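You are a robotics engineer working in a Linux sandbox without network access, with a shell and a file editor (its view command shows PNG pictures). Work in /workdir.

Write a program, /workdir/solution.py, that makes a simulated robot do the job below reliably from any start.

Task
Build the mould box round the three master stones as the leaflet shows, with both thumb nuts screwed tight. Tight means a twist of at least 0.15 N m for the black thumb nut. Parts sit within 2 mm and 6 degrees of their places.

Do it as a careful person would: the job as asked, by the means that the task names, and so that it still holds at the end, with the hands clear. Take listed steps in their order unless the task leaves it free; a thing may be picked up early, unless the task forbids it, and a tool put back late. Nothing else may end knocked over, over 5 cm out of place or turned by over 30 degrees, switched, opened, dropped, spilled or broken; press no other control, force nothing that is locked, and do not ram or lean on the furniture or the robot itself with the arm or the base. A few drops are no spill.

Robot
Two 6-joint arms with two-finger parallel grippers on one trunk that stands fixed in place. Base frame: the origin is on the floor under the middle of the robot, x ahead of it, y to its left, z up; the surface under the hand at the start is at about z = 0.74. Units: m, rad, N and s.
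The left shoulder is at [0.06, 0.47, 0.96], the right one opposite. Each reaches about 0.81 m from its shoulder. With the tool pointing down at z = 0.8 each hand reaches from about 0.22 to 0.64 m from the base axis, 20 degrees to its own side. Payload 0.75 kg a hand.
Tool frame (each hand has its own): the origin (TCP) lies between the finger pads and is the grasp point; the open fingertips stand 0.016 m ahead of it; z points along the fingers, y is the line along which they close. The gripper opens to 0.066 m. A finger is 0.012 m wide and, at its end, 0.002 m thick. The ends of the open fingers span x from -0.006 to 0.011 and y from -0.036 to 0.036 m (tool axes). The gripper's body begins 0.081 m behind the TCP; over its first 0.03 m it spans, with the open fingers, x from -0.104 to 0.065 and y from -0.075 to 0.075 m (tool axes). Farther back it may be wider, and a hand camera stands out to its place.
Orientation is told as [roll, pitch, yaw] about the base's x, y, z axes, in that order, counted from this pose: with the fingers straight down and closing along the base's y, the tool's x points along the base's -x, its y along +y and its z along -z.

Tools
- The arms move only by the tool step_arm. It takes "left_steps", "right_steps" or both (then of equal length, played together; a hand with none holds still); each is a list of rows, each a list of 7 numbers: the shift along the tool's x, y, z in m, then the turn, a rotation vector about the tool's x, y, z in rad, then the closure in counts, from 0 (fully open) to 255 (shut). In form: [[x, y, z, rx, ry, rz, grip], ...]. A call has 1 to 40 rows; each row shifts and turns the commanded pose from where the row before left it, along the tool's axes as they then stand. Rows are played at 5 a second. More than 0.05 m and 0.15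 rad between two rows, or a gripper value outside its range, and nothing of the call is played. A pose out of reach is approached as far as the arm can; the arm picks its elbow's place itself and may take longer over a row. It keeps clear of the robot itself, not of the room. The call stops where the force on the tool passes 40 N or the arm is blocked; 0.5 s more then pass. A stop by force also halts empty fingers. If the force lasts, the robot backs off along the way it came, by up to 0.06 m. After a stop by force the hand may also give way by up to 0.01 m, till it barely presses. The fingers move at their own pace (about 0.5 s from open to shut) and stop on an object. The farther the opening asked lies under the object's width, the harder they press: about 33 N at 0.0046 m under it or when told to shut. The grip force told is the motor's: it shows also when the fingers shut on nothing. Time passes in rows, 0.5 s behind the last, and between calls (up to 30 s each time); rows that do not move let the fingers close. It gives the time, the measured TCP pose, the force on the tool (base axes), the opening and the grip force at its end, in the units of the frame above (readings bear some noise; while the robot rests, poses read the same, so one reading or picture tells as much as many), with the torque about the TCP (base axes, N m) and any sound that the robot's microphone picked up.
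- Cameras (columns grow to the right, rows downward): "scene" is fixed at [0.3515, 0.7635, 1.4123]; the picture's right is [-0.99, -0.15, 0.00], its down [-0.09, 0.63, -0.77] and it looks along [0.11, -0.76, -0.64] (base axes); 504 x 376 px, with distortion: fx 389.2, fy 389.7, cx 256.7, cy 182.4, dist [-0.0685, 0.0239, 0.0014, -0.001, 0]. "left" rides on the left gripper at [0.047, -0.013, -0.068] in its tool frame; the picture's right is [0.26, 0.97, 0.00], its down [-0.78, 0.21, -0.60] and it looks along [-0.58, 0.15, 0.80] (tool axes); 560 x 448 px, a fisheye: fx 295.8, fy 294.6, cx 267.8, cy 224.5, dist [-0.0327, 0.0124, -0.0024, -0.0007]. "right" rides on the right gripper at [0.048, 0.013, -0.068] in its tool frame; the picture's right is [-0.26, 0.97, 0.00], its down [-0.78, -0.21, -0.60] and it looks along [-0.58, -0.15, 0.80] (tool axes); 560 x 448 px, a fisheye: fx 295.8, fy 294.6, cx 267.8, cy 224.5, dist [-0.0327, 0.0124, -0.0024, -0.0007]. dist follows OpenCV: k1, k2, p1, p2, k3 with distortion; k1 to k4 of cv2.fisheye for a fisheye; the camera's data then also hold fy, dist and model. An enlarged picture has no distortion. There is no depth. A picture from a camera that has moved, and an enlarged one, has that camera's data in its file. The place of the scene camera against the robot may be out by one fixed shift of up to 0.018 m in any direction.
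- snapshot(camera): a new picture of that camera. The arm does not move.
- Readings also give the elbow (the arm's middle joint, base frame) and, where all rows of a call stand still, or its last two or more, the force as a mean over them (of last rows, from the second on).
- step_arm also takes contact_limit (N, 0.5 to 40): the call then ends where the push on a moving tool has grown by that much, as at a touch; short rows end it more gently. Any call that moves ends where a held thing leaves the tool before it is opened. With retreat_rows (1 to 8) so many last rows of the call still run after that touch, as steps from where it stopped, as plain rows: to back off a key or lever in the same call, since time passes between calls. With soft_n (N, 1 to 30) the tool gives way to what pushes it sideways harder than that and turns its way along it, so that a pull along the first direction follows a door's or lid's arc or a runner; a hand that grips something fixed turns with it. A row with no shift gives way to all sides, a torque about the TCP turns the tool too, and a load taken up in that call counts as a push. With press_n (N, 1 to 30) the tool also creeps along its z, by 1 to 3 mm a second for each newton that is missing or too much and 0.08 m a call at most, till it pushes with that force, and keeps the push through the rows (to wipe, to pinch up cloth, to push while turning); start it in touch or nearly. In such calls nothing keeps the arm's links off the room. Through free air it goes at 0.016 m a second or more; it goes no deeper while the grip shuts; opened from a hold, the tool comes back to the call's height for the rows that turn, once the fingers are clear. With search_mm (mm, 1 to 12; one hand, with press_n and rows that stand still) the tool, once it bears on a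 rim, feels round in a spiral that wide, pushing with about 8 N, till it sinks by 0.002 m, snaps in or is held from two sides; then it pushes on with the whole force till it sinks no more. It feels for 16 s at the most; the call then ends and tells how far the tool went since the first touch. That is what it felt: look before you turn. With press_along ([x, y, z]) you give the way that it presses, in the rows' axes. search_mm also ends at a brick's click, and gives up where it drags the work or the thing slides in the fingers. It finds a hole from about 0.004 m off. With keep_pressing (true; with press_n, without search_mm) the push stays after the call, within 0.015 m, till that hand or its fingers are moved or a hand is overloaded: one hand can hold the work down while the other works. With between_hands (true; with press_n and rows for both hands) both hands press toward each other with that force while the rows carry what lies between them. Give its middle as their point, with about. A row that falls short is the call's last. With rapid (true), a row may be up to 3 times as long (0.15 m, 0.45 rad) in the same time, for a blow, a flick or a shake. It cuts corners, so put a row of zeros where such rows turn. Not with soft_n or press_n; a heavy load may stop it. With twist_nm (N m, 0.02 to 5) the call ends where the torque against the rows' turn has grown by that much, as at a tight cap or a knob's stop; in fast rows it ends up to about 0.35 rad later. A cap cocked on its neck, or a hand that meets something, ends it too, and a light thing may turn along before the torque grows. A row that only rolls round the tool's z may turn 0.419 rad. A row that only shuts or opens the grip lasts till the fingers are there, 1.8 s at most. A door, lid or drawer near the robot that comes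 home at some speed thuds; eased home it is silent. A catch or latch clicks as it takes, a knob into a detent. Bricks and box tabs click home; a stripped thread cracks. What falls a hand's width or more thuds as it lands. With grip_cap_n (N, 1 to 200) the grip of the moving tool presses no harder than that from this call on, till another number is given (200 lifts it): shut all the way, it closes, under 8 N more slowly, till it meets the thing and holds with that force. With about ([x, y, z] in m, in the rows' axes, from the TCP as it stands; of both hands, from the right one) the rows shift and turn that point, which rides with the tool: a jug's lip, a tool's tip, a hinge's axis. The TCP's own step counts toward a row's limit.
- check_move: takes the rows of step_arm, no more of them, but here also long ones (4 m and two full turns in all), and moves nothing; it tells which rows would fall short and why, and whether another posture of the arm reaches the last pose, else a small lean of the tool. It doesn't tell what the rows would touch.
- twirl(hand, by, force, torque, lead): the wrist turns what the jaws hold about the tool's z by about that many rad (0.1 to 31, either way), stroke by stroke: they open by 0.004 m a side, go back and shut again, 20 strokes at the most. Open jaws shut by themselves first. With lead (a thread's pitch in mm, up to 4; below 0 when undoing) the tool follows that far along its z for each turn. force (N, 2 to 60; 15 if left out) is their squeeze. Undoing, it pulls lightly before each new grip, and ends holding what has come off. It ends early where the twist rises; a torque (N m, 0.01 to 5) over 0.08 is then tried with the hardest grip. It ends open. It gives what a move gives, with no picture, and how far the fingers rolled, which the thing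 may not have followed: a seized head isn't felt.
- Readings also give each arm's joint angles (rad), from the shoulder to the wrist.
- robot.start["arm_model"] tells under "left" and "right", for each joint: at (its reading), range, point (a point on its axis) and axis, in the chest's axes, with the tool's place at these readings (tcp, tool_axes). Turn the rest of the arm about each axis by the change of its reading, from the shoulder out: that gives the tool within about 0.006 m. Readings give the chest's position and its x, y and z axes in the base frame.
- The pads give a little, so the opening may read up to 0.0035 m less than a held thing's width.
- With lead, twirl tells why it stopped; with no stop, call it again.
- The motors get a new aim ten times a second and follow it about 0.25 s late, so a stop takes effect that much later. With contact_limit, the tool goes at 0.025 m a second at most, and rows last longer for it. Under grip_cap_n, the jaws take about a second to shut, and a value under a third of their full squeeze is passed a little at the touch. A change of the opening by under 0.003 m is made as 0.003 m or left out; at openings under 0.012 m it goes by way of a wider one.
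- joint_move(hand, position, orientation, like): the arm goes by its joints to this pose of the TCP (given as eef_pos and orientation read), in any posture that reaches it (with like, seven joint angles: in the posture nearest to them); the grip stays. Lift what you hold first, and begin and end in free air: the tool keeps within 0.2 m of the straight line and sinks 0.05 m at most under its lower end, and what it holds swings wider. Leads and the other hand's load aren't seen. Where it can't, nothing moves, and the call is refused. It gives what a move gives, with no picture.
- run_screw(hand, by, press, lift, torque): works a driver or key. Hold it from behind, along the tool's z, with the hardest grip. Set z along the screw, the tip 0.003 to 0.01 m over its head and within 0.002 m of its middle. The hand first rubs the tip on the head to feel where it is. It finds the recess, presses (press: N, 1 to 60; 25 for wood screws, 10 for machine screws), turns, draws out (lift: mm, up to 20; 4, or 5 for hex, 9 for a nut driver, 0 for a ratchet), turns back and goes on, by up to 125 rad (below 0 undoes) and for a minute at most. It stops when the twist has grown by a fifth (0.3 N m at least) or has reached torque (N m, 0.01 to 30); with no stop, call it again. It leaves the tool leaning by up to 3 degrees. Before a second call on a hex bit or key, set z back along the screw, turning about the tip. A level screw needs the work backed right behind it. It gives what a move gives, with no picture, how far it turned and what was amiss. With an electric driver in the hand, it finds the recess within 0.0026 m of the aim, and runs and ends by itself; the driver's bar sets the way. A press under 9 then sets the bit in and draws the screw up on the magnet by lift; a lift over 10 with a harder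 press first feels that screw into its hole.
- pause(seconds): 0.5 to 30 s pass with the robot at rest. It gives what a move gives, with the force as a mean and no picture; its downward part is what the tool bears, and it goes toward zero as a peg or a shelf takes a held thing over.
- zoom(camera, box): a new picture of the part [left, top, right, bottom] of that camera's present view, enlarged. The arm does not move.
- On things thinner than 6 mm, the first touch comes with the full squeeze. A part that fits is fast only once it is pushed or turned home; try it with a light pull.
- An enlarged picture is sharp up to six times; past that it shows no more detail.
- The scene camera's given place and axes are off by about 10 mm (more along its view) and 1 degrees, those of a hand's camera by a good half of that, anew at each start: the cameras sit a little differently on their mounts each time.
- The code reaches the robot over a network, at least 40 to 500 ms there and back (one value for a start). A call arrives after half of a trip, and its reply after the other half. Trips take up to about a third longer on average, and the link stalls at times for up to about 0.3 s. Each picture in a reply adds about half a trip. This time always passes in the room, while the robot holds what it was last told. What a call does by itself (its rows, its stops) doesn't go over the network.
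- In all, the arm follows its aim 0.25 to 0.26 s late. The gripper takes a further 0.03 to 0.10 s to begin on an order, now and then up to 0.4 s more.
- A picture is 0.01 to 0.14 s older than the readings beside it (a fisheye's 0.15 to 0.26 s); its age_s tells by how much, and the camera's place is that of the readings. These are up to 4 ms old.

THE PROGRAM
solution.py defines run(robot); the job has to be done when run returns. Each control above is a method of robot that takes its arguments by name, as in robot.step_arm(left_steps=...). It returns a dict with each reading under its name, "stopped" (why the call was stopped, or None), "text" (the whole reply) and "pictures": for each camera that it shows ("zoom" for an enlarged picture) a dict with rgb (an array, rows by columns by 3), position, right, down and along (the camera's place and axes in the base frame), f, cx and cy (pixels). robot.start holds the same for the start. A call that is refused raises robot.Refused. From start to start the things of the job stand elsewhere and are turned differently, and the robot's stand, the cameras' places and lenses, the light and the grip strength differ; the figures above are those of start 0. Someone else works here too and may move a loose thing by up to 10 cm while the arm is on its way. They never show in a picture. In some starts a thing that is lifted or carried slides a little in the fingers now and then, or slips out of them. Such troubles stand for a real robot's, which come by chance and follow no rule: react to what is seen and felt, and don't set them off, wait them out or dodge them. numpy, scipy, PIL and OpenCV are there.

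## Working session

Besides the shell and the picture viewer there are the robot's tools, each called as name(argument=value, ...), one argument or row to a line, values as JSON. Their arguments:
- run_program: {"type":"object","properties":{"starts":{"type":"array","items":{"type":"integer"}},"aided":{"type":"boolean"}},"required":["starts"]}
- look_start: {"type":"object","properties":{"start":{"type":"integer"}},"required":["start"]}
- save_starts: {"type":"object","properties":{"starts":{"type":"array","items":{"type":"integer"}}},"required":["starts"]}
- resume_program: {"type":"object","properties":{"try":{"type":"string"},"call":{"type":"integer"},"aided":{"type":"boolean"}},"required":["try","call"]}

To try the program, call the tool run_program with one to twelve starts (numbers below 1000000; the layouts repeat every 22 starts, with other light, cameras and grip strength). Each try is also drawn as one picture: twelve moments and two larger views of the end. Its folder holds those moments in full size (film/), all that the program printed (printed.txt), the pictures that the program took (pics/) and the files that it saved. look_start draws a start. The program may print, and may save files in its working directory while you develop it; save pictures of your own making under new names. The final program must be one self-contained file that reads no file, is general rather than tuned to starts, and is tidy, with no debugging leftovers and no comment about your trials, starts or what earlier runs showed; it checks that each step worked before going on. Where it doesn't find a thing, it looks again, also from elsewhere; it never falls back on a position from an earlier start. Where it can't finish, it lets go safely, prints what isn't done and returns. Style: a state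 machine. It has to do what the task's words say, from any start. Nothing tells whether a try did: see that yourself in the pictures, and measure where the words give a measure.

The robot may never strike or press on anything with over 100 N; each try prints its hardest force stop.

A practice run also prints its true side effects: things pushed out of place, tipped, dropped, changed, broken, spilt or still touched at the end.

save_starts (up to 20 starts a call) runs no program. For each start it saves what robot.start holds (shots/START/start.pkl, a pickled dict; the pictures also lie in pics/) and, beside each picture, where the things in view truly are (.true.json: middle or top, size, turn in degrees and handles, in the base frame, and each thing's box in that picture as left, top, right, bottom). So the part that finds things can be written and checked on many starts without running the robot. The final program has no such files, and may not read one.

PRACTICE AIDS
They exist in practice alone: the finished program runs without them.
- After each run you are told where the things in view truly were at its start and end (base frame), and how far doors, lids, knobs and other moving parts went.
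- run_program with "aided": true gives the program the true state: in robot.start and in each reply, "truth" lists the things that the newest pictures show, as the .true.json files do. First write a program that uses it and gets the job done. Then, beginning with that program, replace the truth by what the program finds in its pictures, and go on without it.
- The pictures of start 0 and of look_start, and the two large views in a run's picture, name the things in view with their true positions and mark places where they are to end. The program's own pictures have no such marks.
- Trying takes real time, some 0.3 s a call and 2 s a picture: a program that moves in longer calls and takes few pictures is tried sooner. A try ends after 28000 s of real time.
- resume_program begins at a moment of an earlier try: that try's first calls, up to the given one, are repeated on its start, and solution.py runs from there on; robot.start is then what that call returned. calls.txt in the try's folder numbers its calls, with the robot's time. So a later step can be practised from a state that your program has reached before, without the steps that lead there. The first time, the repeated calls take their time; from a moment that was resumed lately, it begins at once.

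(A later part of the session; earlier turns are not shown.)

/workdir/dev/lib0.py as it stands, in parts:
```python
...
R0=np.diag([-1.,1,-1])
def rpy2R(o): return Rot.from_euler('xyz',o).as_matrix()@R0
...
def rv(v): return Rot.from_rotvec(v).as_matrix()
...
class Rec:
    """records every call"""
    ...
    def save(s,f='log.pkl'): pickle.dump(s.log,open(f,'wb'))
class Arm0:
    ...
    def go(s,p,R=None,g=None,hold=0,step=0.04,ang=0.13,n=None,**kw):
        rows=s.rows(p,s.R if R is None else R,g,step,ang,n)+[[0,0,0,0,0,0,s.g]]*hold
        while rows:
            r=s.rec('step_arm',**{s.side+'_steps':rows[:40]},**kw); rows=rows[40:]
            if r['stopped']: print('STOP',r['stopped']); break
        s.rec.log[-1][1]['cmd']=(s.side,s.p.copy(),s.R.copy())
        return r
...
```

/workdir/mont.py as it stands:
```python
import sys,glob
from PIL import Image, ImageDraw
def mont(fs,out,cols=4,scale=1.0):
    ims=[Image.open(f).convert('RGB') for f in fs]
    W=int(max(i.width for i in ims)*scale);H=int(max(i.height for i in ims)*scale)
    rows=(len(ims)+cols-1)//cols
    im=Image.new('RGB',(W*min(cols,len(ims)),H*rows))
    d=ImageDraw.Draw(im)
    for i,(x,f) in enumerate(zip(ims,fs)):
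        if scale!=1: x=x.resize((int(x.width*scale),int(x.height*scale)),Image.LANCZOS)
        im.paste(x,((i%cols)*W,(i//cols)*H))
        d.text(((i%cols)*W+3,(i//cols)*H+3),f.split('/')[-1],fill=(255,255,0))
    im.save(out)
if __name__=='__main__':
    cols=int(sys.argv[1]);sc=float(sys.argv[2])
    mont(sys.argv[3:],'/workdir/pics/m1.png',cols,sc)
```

View /workdir/pics/m1.png

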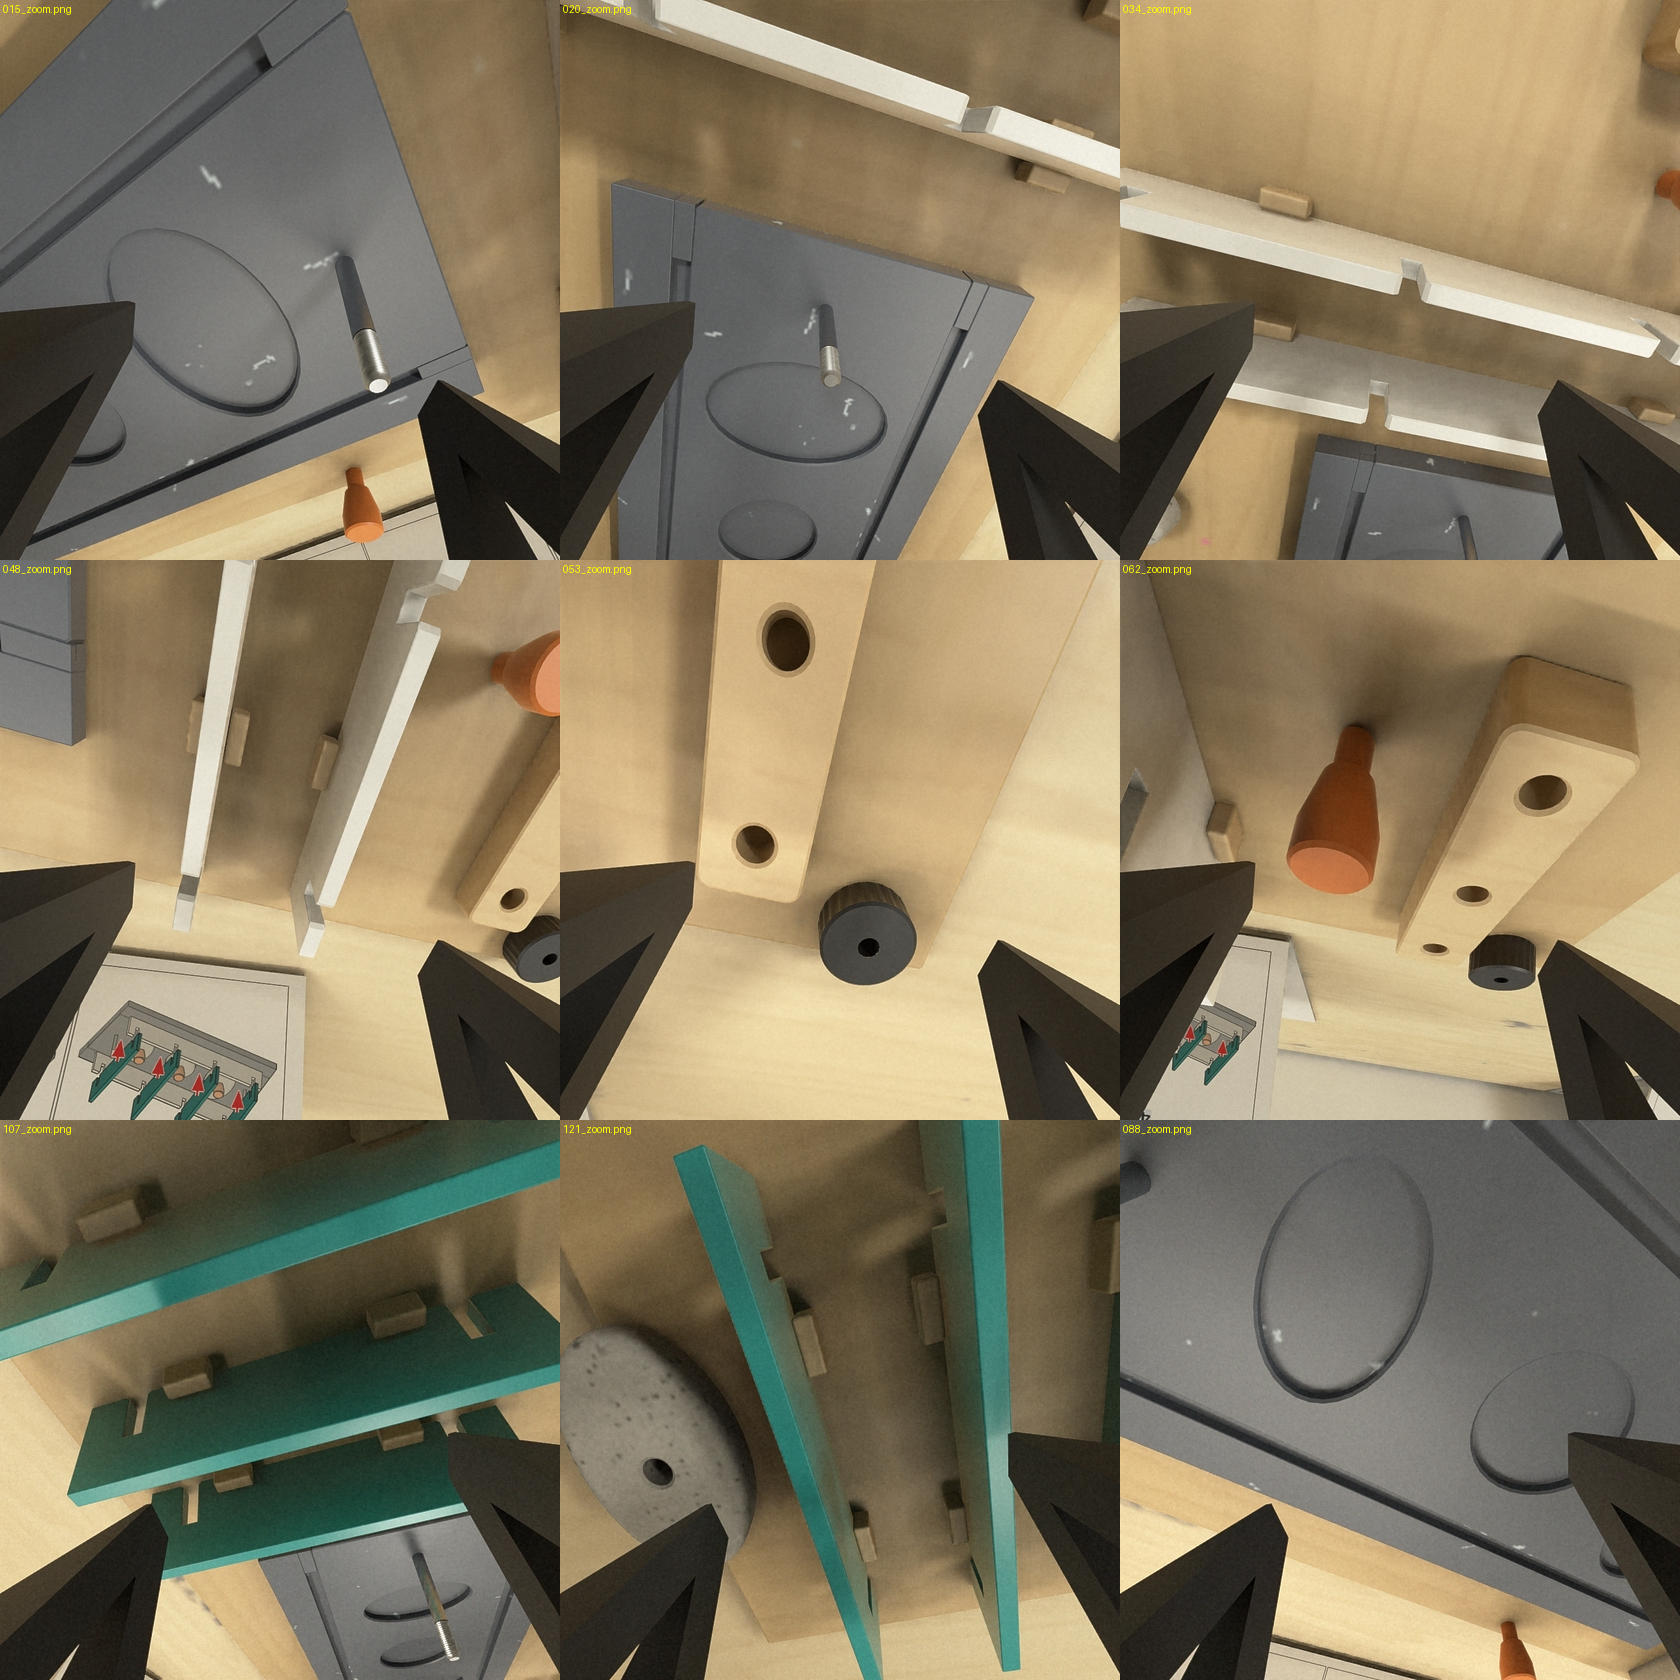

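```bash
cd /workdir; python3 mont.py 6 0.6 $(for s in 1 2 3 6 7 9 12 13 16 17 18 19 25 27 29 30 35 38; do echo shots/$s/pics/000_left.png shots/$s/pics/000_right.png; done)
```

```text
(no output)
```

View /workdir/pics/m1.png

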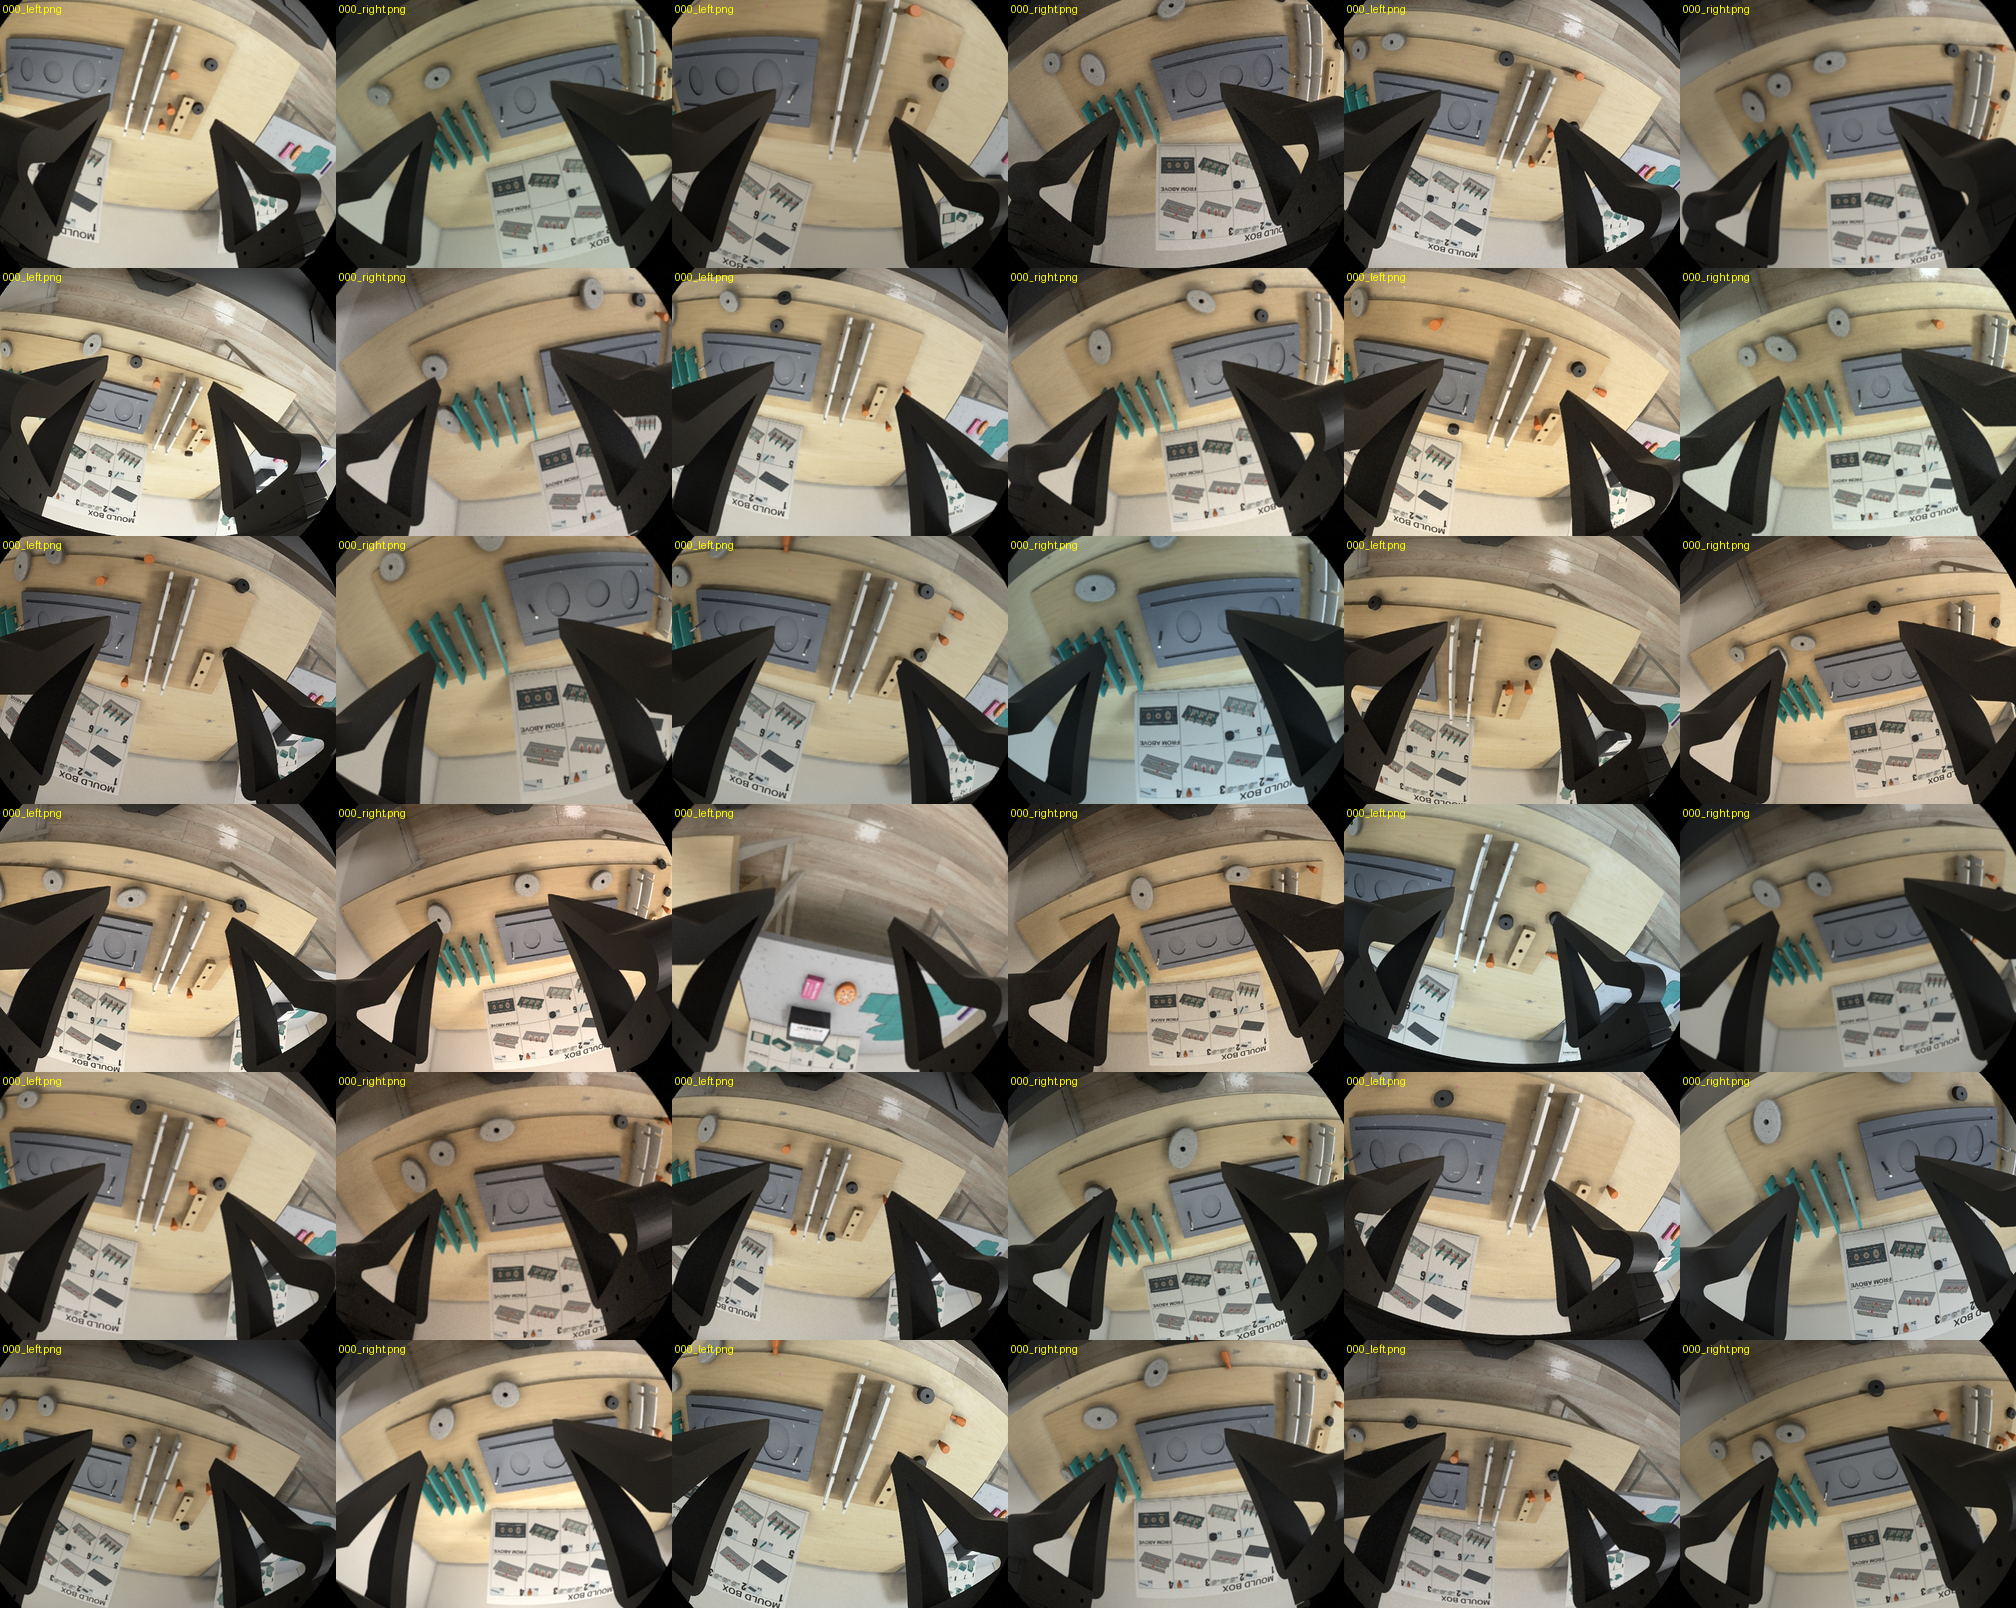

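```bash
cd /workdir; cat > dev/g0.py <<'E'
import sys; sys.path.insert(0,'/workdir/dev')
from lib0 import *; import cv2
from scipy.optimize import least_squares, minimize
from scipy.ndimage import map_coordinates, distance_transform_edt as edt
np.set_printoptions(linewidth=200,suppress=True,precision=4)
def proj(pic,Xc):
    x,y,z=Xc[...,0],Xc[...,1],Xc[...,2]
    if pic.get('model')=='fisheye':
        r=np.hypot(x,y)+1e-12; th=np.arctan2(r,z); k=pic['dist']; t2=th*th
        s=th*(1+t2*(k[0]+t2*(k[1]+t2*(k[2]+t2*k[3]))))/r
        return np.stack([pic['f']*x*s+pic['cx'],pic['fy']*y*s+pic['cy']],-1)
    z=np.maximum(z,1e-6)
    return np.stack([pic['f']*x/z+pic['cx'],pic.get('fy',pic['f'])*y/z+pic['cy']],-1)
def campose(pic):
    R=np.array([pic['right'],pic['down'],pic['along']]).T; U,_,V=np.linalg.svd(R); return U@V,np.array(pic['position'])
def ortho(pic,R,t,z,xs,ys):
    X,Y=np.meshgrid(xs,ys,indexing='ij'); P=np.stack([X,Y,0*X+z],-1)
    uv=proj(pic,(P-t)@R).astype(np.float32)
    return cv2.remap(pic['rgb'],uv[...,0],uv[...,1],cv2.INTER_CUBIC)
E
cat > solution.py <<'E'
import sys; sys.path.insert(0,'/workdir/dev')
from lib0 import *
def Rl(yaw,lean=0,az=0):
    return rv(np.array([np.sin(az),-np.cos(az),0])*lean)@rpy2R([0,0,yaw])
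def run(robot):
    rec=Rec(robot); L=Arm0(rec,'left'); Rr=Arm0(rec,'right')
    def shot(A,zs=()):
        rec('pause',seconds=0.5)
        rec('snapshot',camera=A.side)
        for b in zs: rec('zoom',camera=A.side,box=b)
    Z=[[130,0,410,280]]
    Rr.go([0.33,-0.35,1.03],R0)
    rng=np.random.default_rng(1)
    for A,s in ((L,1),(Rr,-1)):
        n=0
        while n<26:
            tgt=np.array([0.463+rng.uniform(-.05,.05),0.009+s*rng.uniform(-0.05,0.2),0.765])
            R=Rl(-s*rng.uniform(-0.8,2.2),rng.uniform(0,0.6),-s*rng.uniform(0,1.5))
            d=rng.uniform(0.1,0.25)
            p=tgt-R@np.array([0.047-0.35*(d+0.068),0,d])
            if p[2]<0.865 or np.linalg.norm(p-0.2*R[:,2]-[0.06,0.47*s,0.96])>0.59: continue
            n+=1
            A.go(p,R); shot(A,Z)
        A.go([0.35,0.35*s,1.03],R0)
    rec.save()
E
```

```text
(no output)
```

run_program(
  starts=[4],
  aided=true,
)

```text
start 4: the program ran to its end; ended at 253 s after 211 calls; force stops 0; side effects: none; picture: runs/009_start4/film.png
truly, at the start (base frame, m): oval master stone middle [0.49, -0.388, 0.758], turned -89.0 degrees; orange sprue cone middle [0.581, 0.096, 0.768], turned 63.0 degrees; round master stone middle [0.337, -0.215, 0.758], turned 164.0 degrees; orange sprue cone middle [0.486, 0.303, 0.768], turned -4.0 degrees; small master stone middle [0.29, 0.109, 0.758], turned -86.0 degrees; orange sprue cone middle [0.331, 0.366, 0.768], turned 65.0 degrees; long white wall middle [0.443, 0.214, 0.774], turned 0.0 degrees; long white wall middle [0.443, 0.259, 0.774], turned 0.0 degrees; teal cross wall middle [0.503, -0.196, 0.771], turned 0.0 degrees; teal cross wall middle [0.503, -0.243, 0.771], turned 0.0 degrees; teal cross wall middle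 [0.503, -0.29, 0.771], turned 0.0 degrees; teal cross wall middle [0.503, -0.337, 0.771], turned 0.0 degrees; black thumb nut middle [0.579, 0.382, 0.757], turned 52.0 degrees; black thumb nut middle [0.431, 0.404, 0.757], turned -155.0 degrees; mould box base middle [0.463, 0.009, 0.785], turned -90.0 degrees; casting work board middle [0.443, 0.009, 0.754], turned -90.0 degrees
truly, at the end (base frame, m): oval master stone middle [0.49, -0.388, 0.758], turned -89.0 degrees; orange sprue cone middle [0.581, 0.096, 0.768], turned 63.0 degrees; round master stone middle [0.337, -0.215, 0.758], turned 164.0 degrees; orange sprue cone middle [0.486, 0.303, 0.768], turned -4.0 degrees; small master stone middle [0.29, 0.109, 0.758], turned -86.0 degrees; orange sprue cone middle [0.331, 0.366, 0.768], turned 65.0 degrees; long white wall middle [0.443, 0.214, 0.774], turned 0.0 degrees; long white wall middle [0.443, 0.259, 0.774], turned 0.0 degrees; teal cross wall middle [0.503, -0.196, 0.771], turned 0.0 degrees; teal cross wall middle [0.503, -0.243, 0.771], turned 0.0 degrees; teal cross wall middle [0.503, -0.29, 0.771], turned 0.0 degrees; teal cross wall middle [0.503, -0.337, 0.771], turned 0.0 degrees; black thumb nut middle [0.579, 0.382, 0.757], turned 52.0 degrees; black thumb nut middle [0.431, 0.404, 0.757], turned -155.0 degrees; casting work board middle [0.443, 0.009, 0.754], turned -90.0 degrees
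```

```bash
cd /workdir; cat > dev/g1.py <<'E'
from g0 import *
log=pickle.load(open('/workdir/runs/009_start4/log.pkl','rb'))
snaps=[];last=None
for i,(n,kw,r) in enumerate(log):
    if 't' in r:last=r
    if n=='snapshot': snaps.append((kw['camera'],r['pictures'][kw['camera']],log[i+1][2]['pictures']['zoom'],last))
C=np.array([0.463,0.009,0.765])
def outline():
    s=np.linspace(-1,1,60); P=[];N=[]
    for sg in(1,-1):
        P+=[np.c_[0*s+sg*.08,s*.16,0*s],np.c_[s[::2]*.08,0*s[::2]+sg*.16,0*s[::2]]]; N+=[np.tile([sg,0,0],(60,1)),np.tile([0,sg,0],(30,1))]
    return np.vstack(P),np.vstack(N)
P0,N0=outline()
out=[]
for side,pic,zp,rd in snaps:
    im=cv2.GaussianBlur(pic['rgb'].astype(np.float32),(0,0),1)+4
    ch=np.log(im[...,2]/im[...,0]); lum=im.mean(2)
    dark=cv2.morphologyEx((lum<50).astype(np.uint8),cv2.MORPH_OPEN,np.ones((9,9)))>0
    dark=cv2.dilate(dark.astype(np.uint8),np.ones((9,9)))>0
    m=((ch>-0.08)&(lum<170)&(np.log(im[...,1]/im[...,0])<0.2)&~dark).astype(np.uint8)
    m=cv2.morphologyEx(m,cv2.MORPH_OPEN,np.ones((3,3)));m=cv2.morphologyEx(m,cv2.MORPH_CLOSE,np.ones((7,7)))
    nl,lab,st,_=cv2.connectedComponentsWithStats(m); m=lab==1+np.argmax(st[1:,4])
    wood=(ch<-0.25)&~dark
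    sd=edt(~m)-edt(~wood)
    R,t=campose(pic); t=t-C
    def res(x):
        R1=rv(x[:3])@R; t1=t+x[3:]
        P=P0.copy(); front=((t1-P)*N0).sum(1)>0; P[front,2]=-0.016
        uv=proj(pic,(P-t1)@R1)
        ok=(uv[:,0]>0)&(uv[:,0]<559)&(uv[:,1]>0)&(uv[:,1]<447)
        u=np.clip(uv,0,[559,447]); ok&=~dark[u[:,1].astype(int),u[:,0].astype(int)]
        return np.r_[map_coordinates(sd,u.T[::-1],order=1)*ok,x[:3]/0.05,x[3:]/0.01]
    x=least_squares(res,np.zeros(6),loss='soft_l1',f_scale=3,diff_step=None,x_scale=[1,1,1,.2,.2,.2]).x
    x=least_squares(res,x,loss='cauchy',f_scale=1.5,x_scale=[1,1,1,.2,.2,.2]).x
    print(side,np.round(np.degrees(x[:3]),1),np.round(x[3:]*1e3,1))
    out.append(dict(side=side,pic=pic,zoom=zp,rd=rd,R=rv(x[:3])@R,t=t+x[3:],dark=dark))
pickle.dump(out,open('/workdir/dev/g1.pkl','wb'))
xs=np.arange(-.1,.1,.0007);ys=np.arange(-.18,.18,.0007)
ims=[ortho(o['pic'],o['R'],o['t'],0,xs,ys) for o in out[::3][:16]]
cv2.imwrite('/workdir/pics/m1.png',np.vstack([np.hstack(ims[i:i+4]) for i in range(0,16,4)])[...,::-1])
E
cd dev; python3 g1.py | column -c 200
```

```text
bash: column: command not found
Exception ignored on flushing sys.stdout:
BrokenPipeError: [Errno 32] Broken pipe
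```

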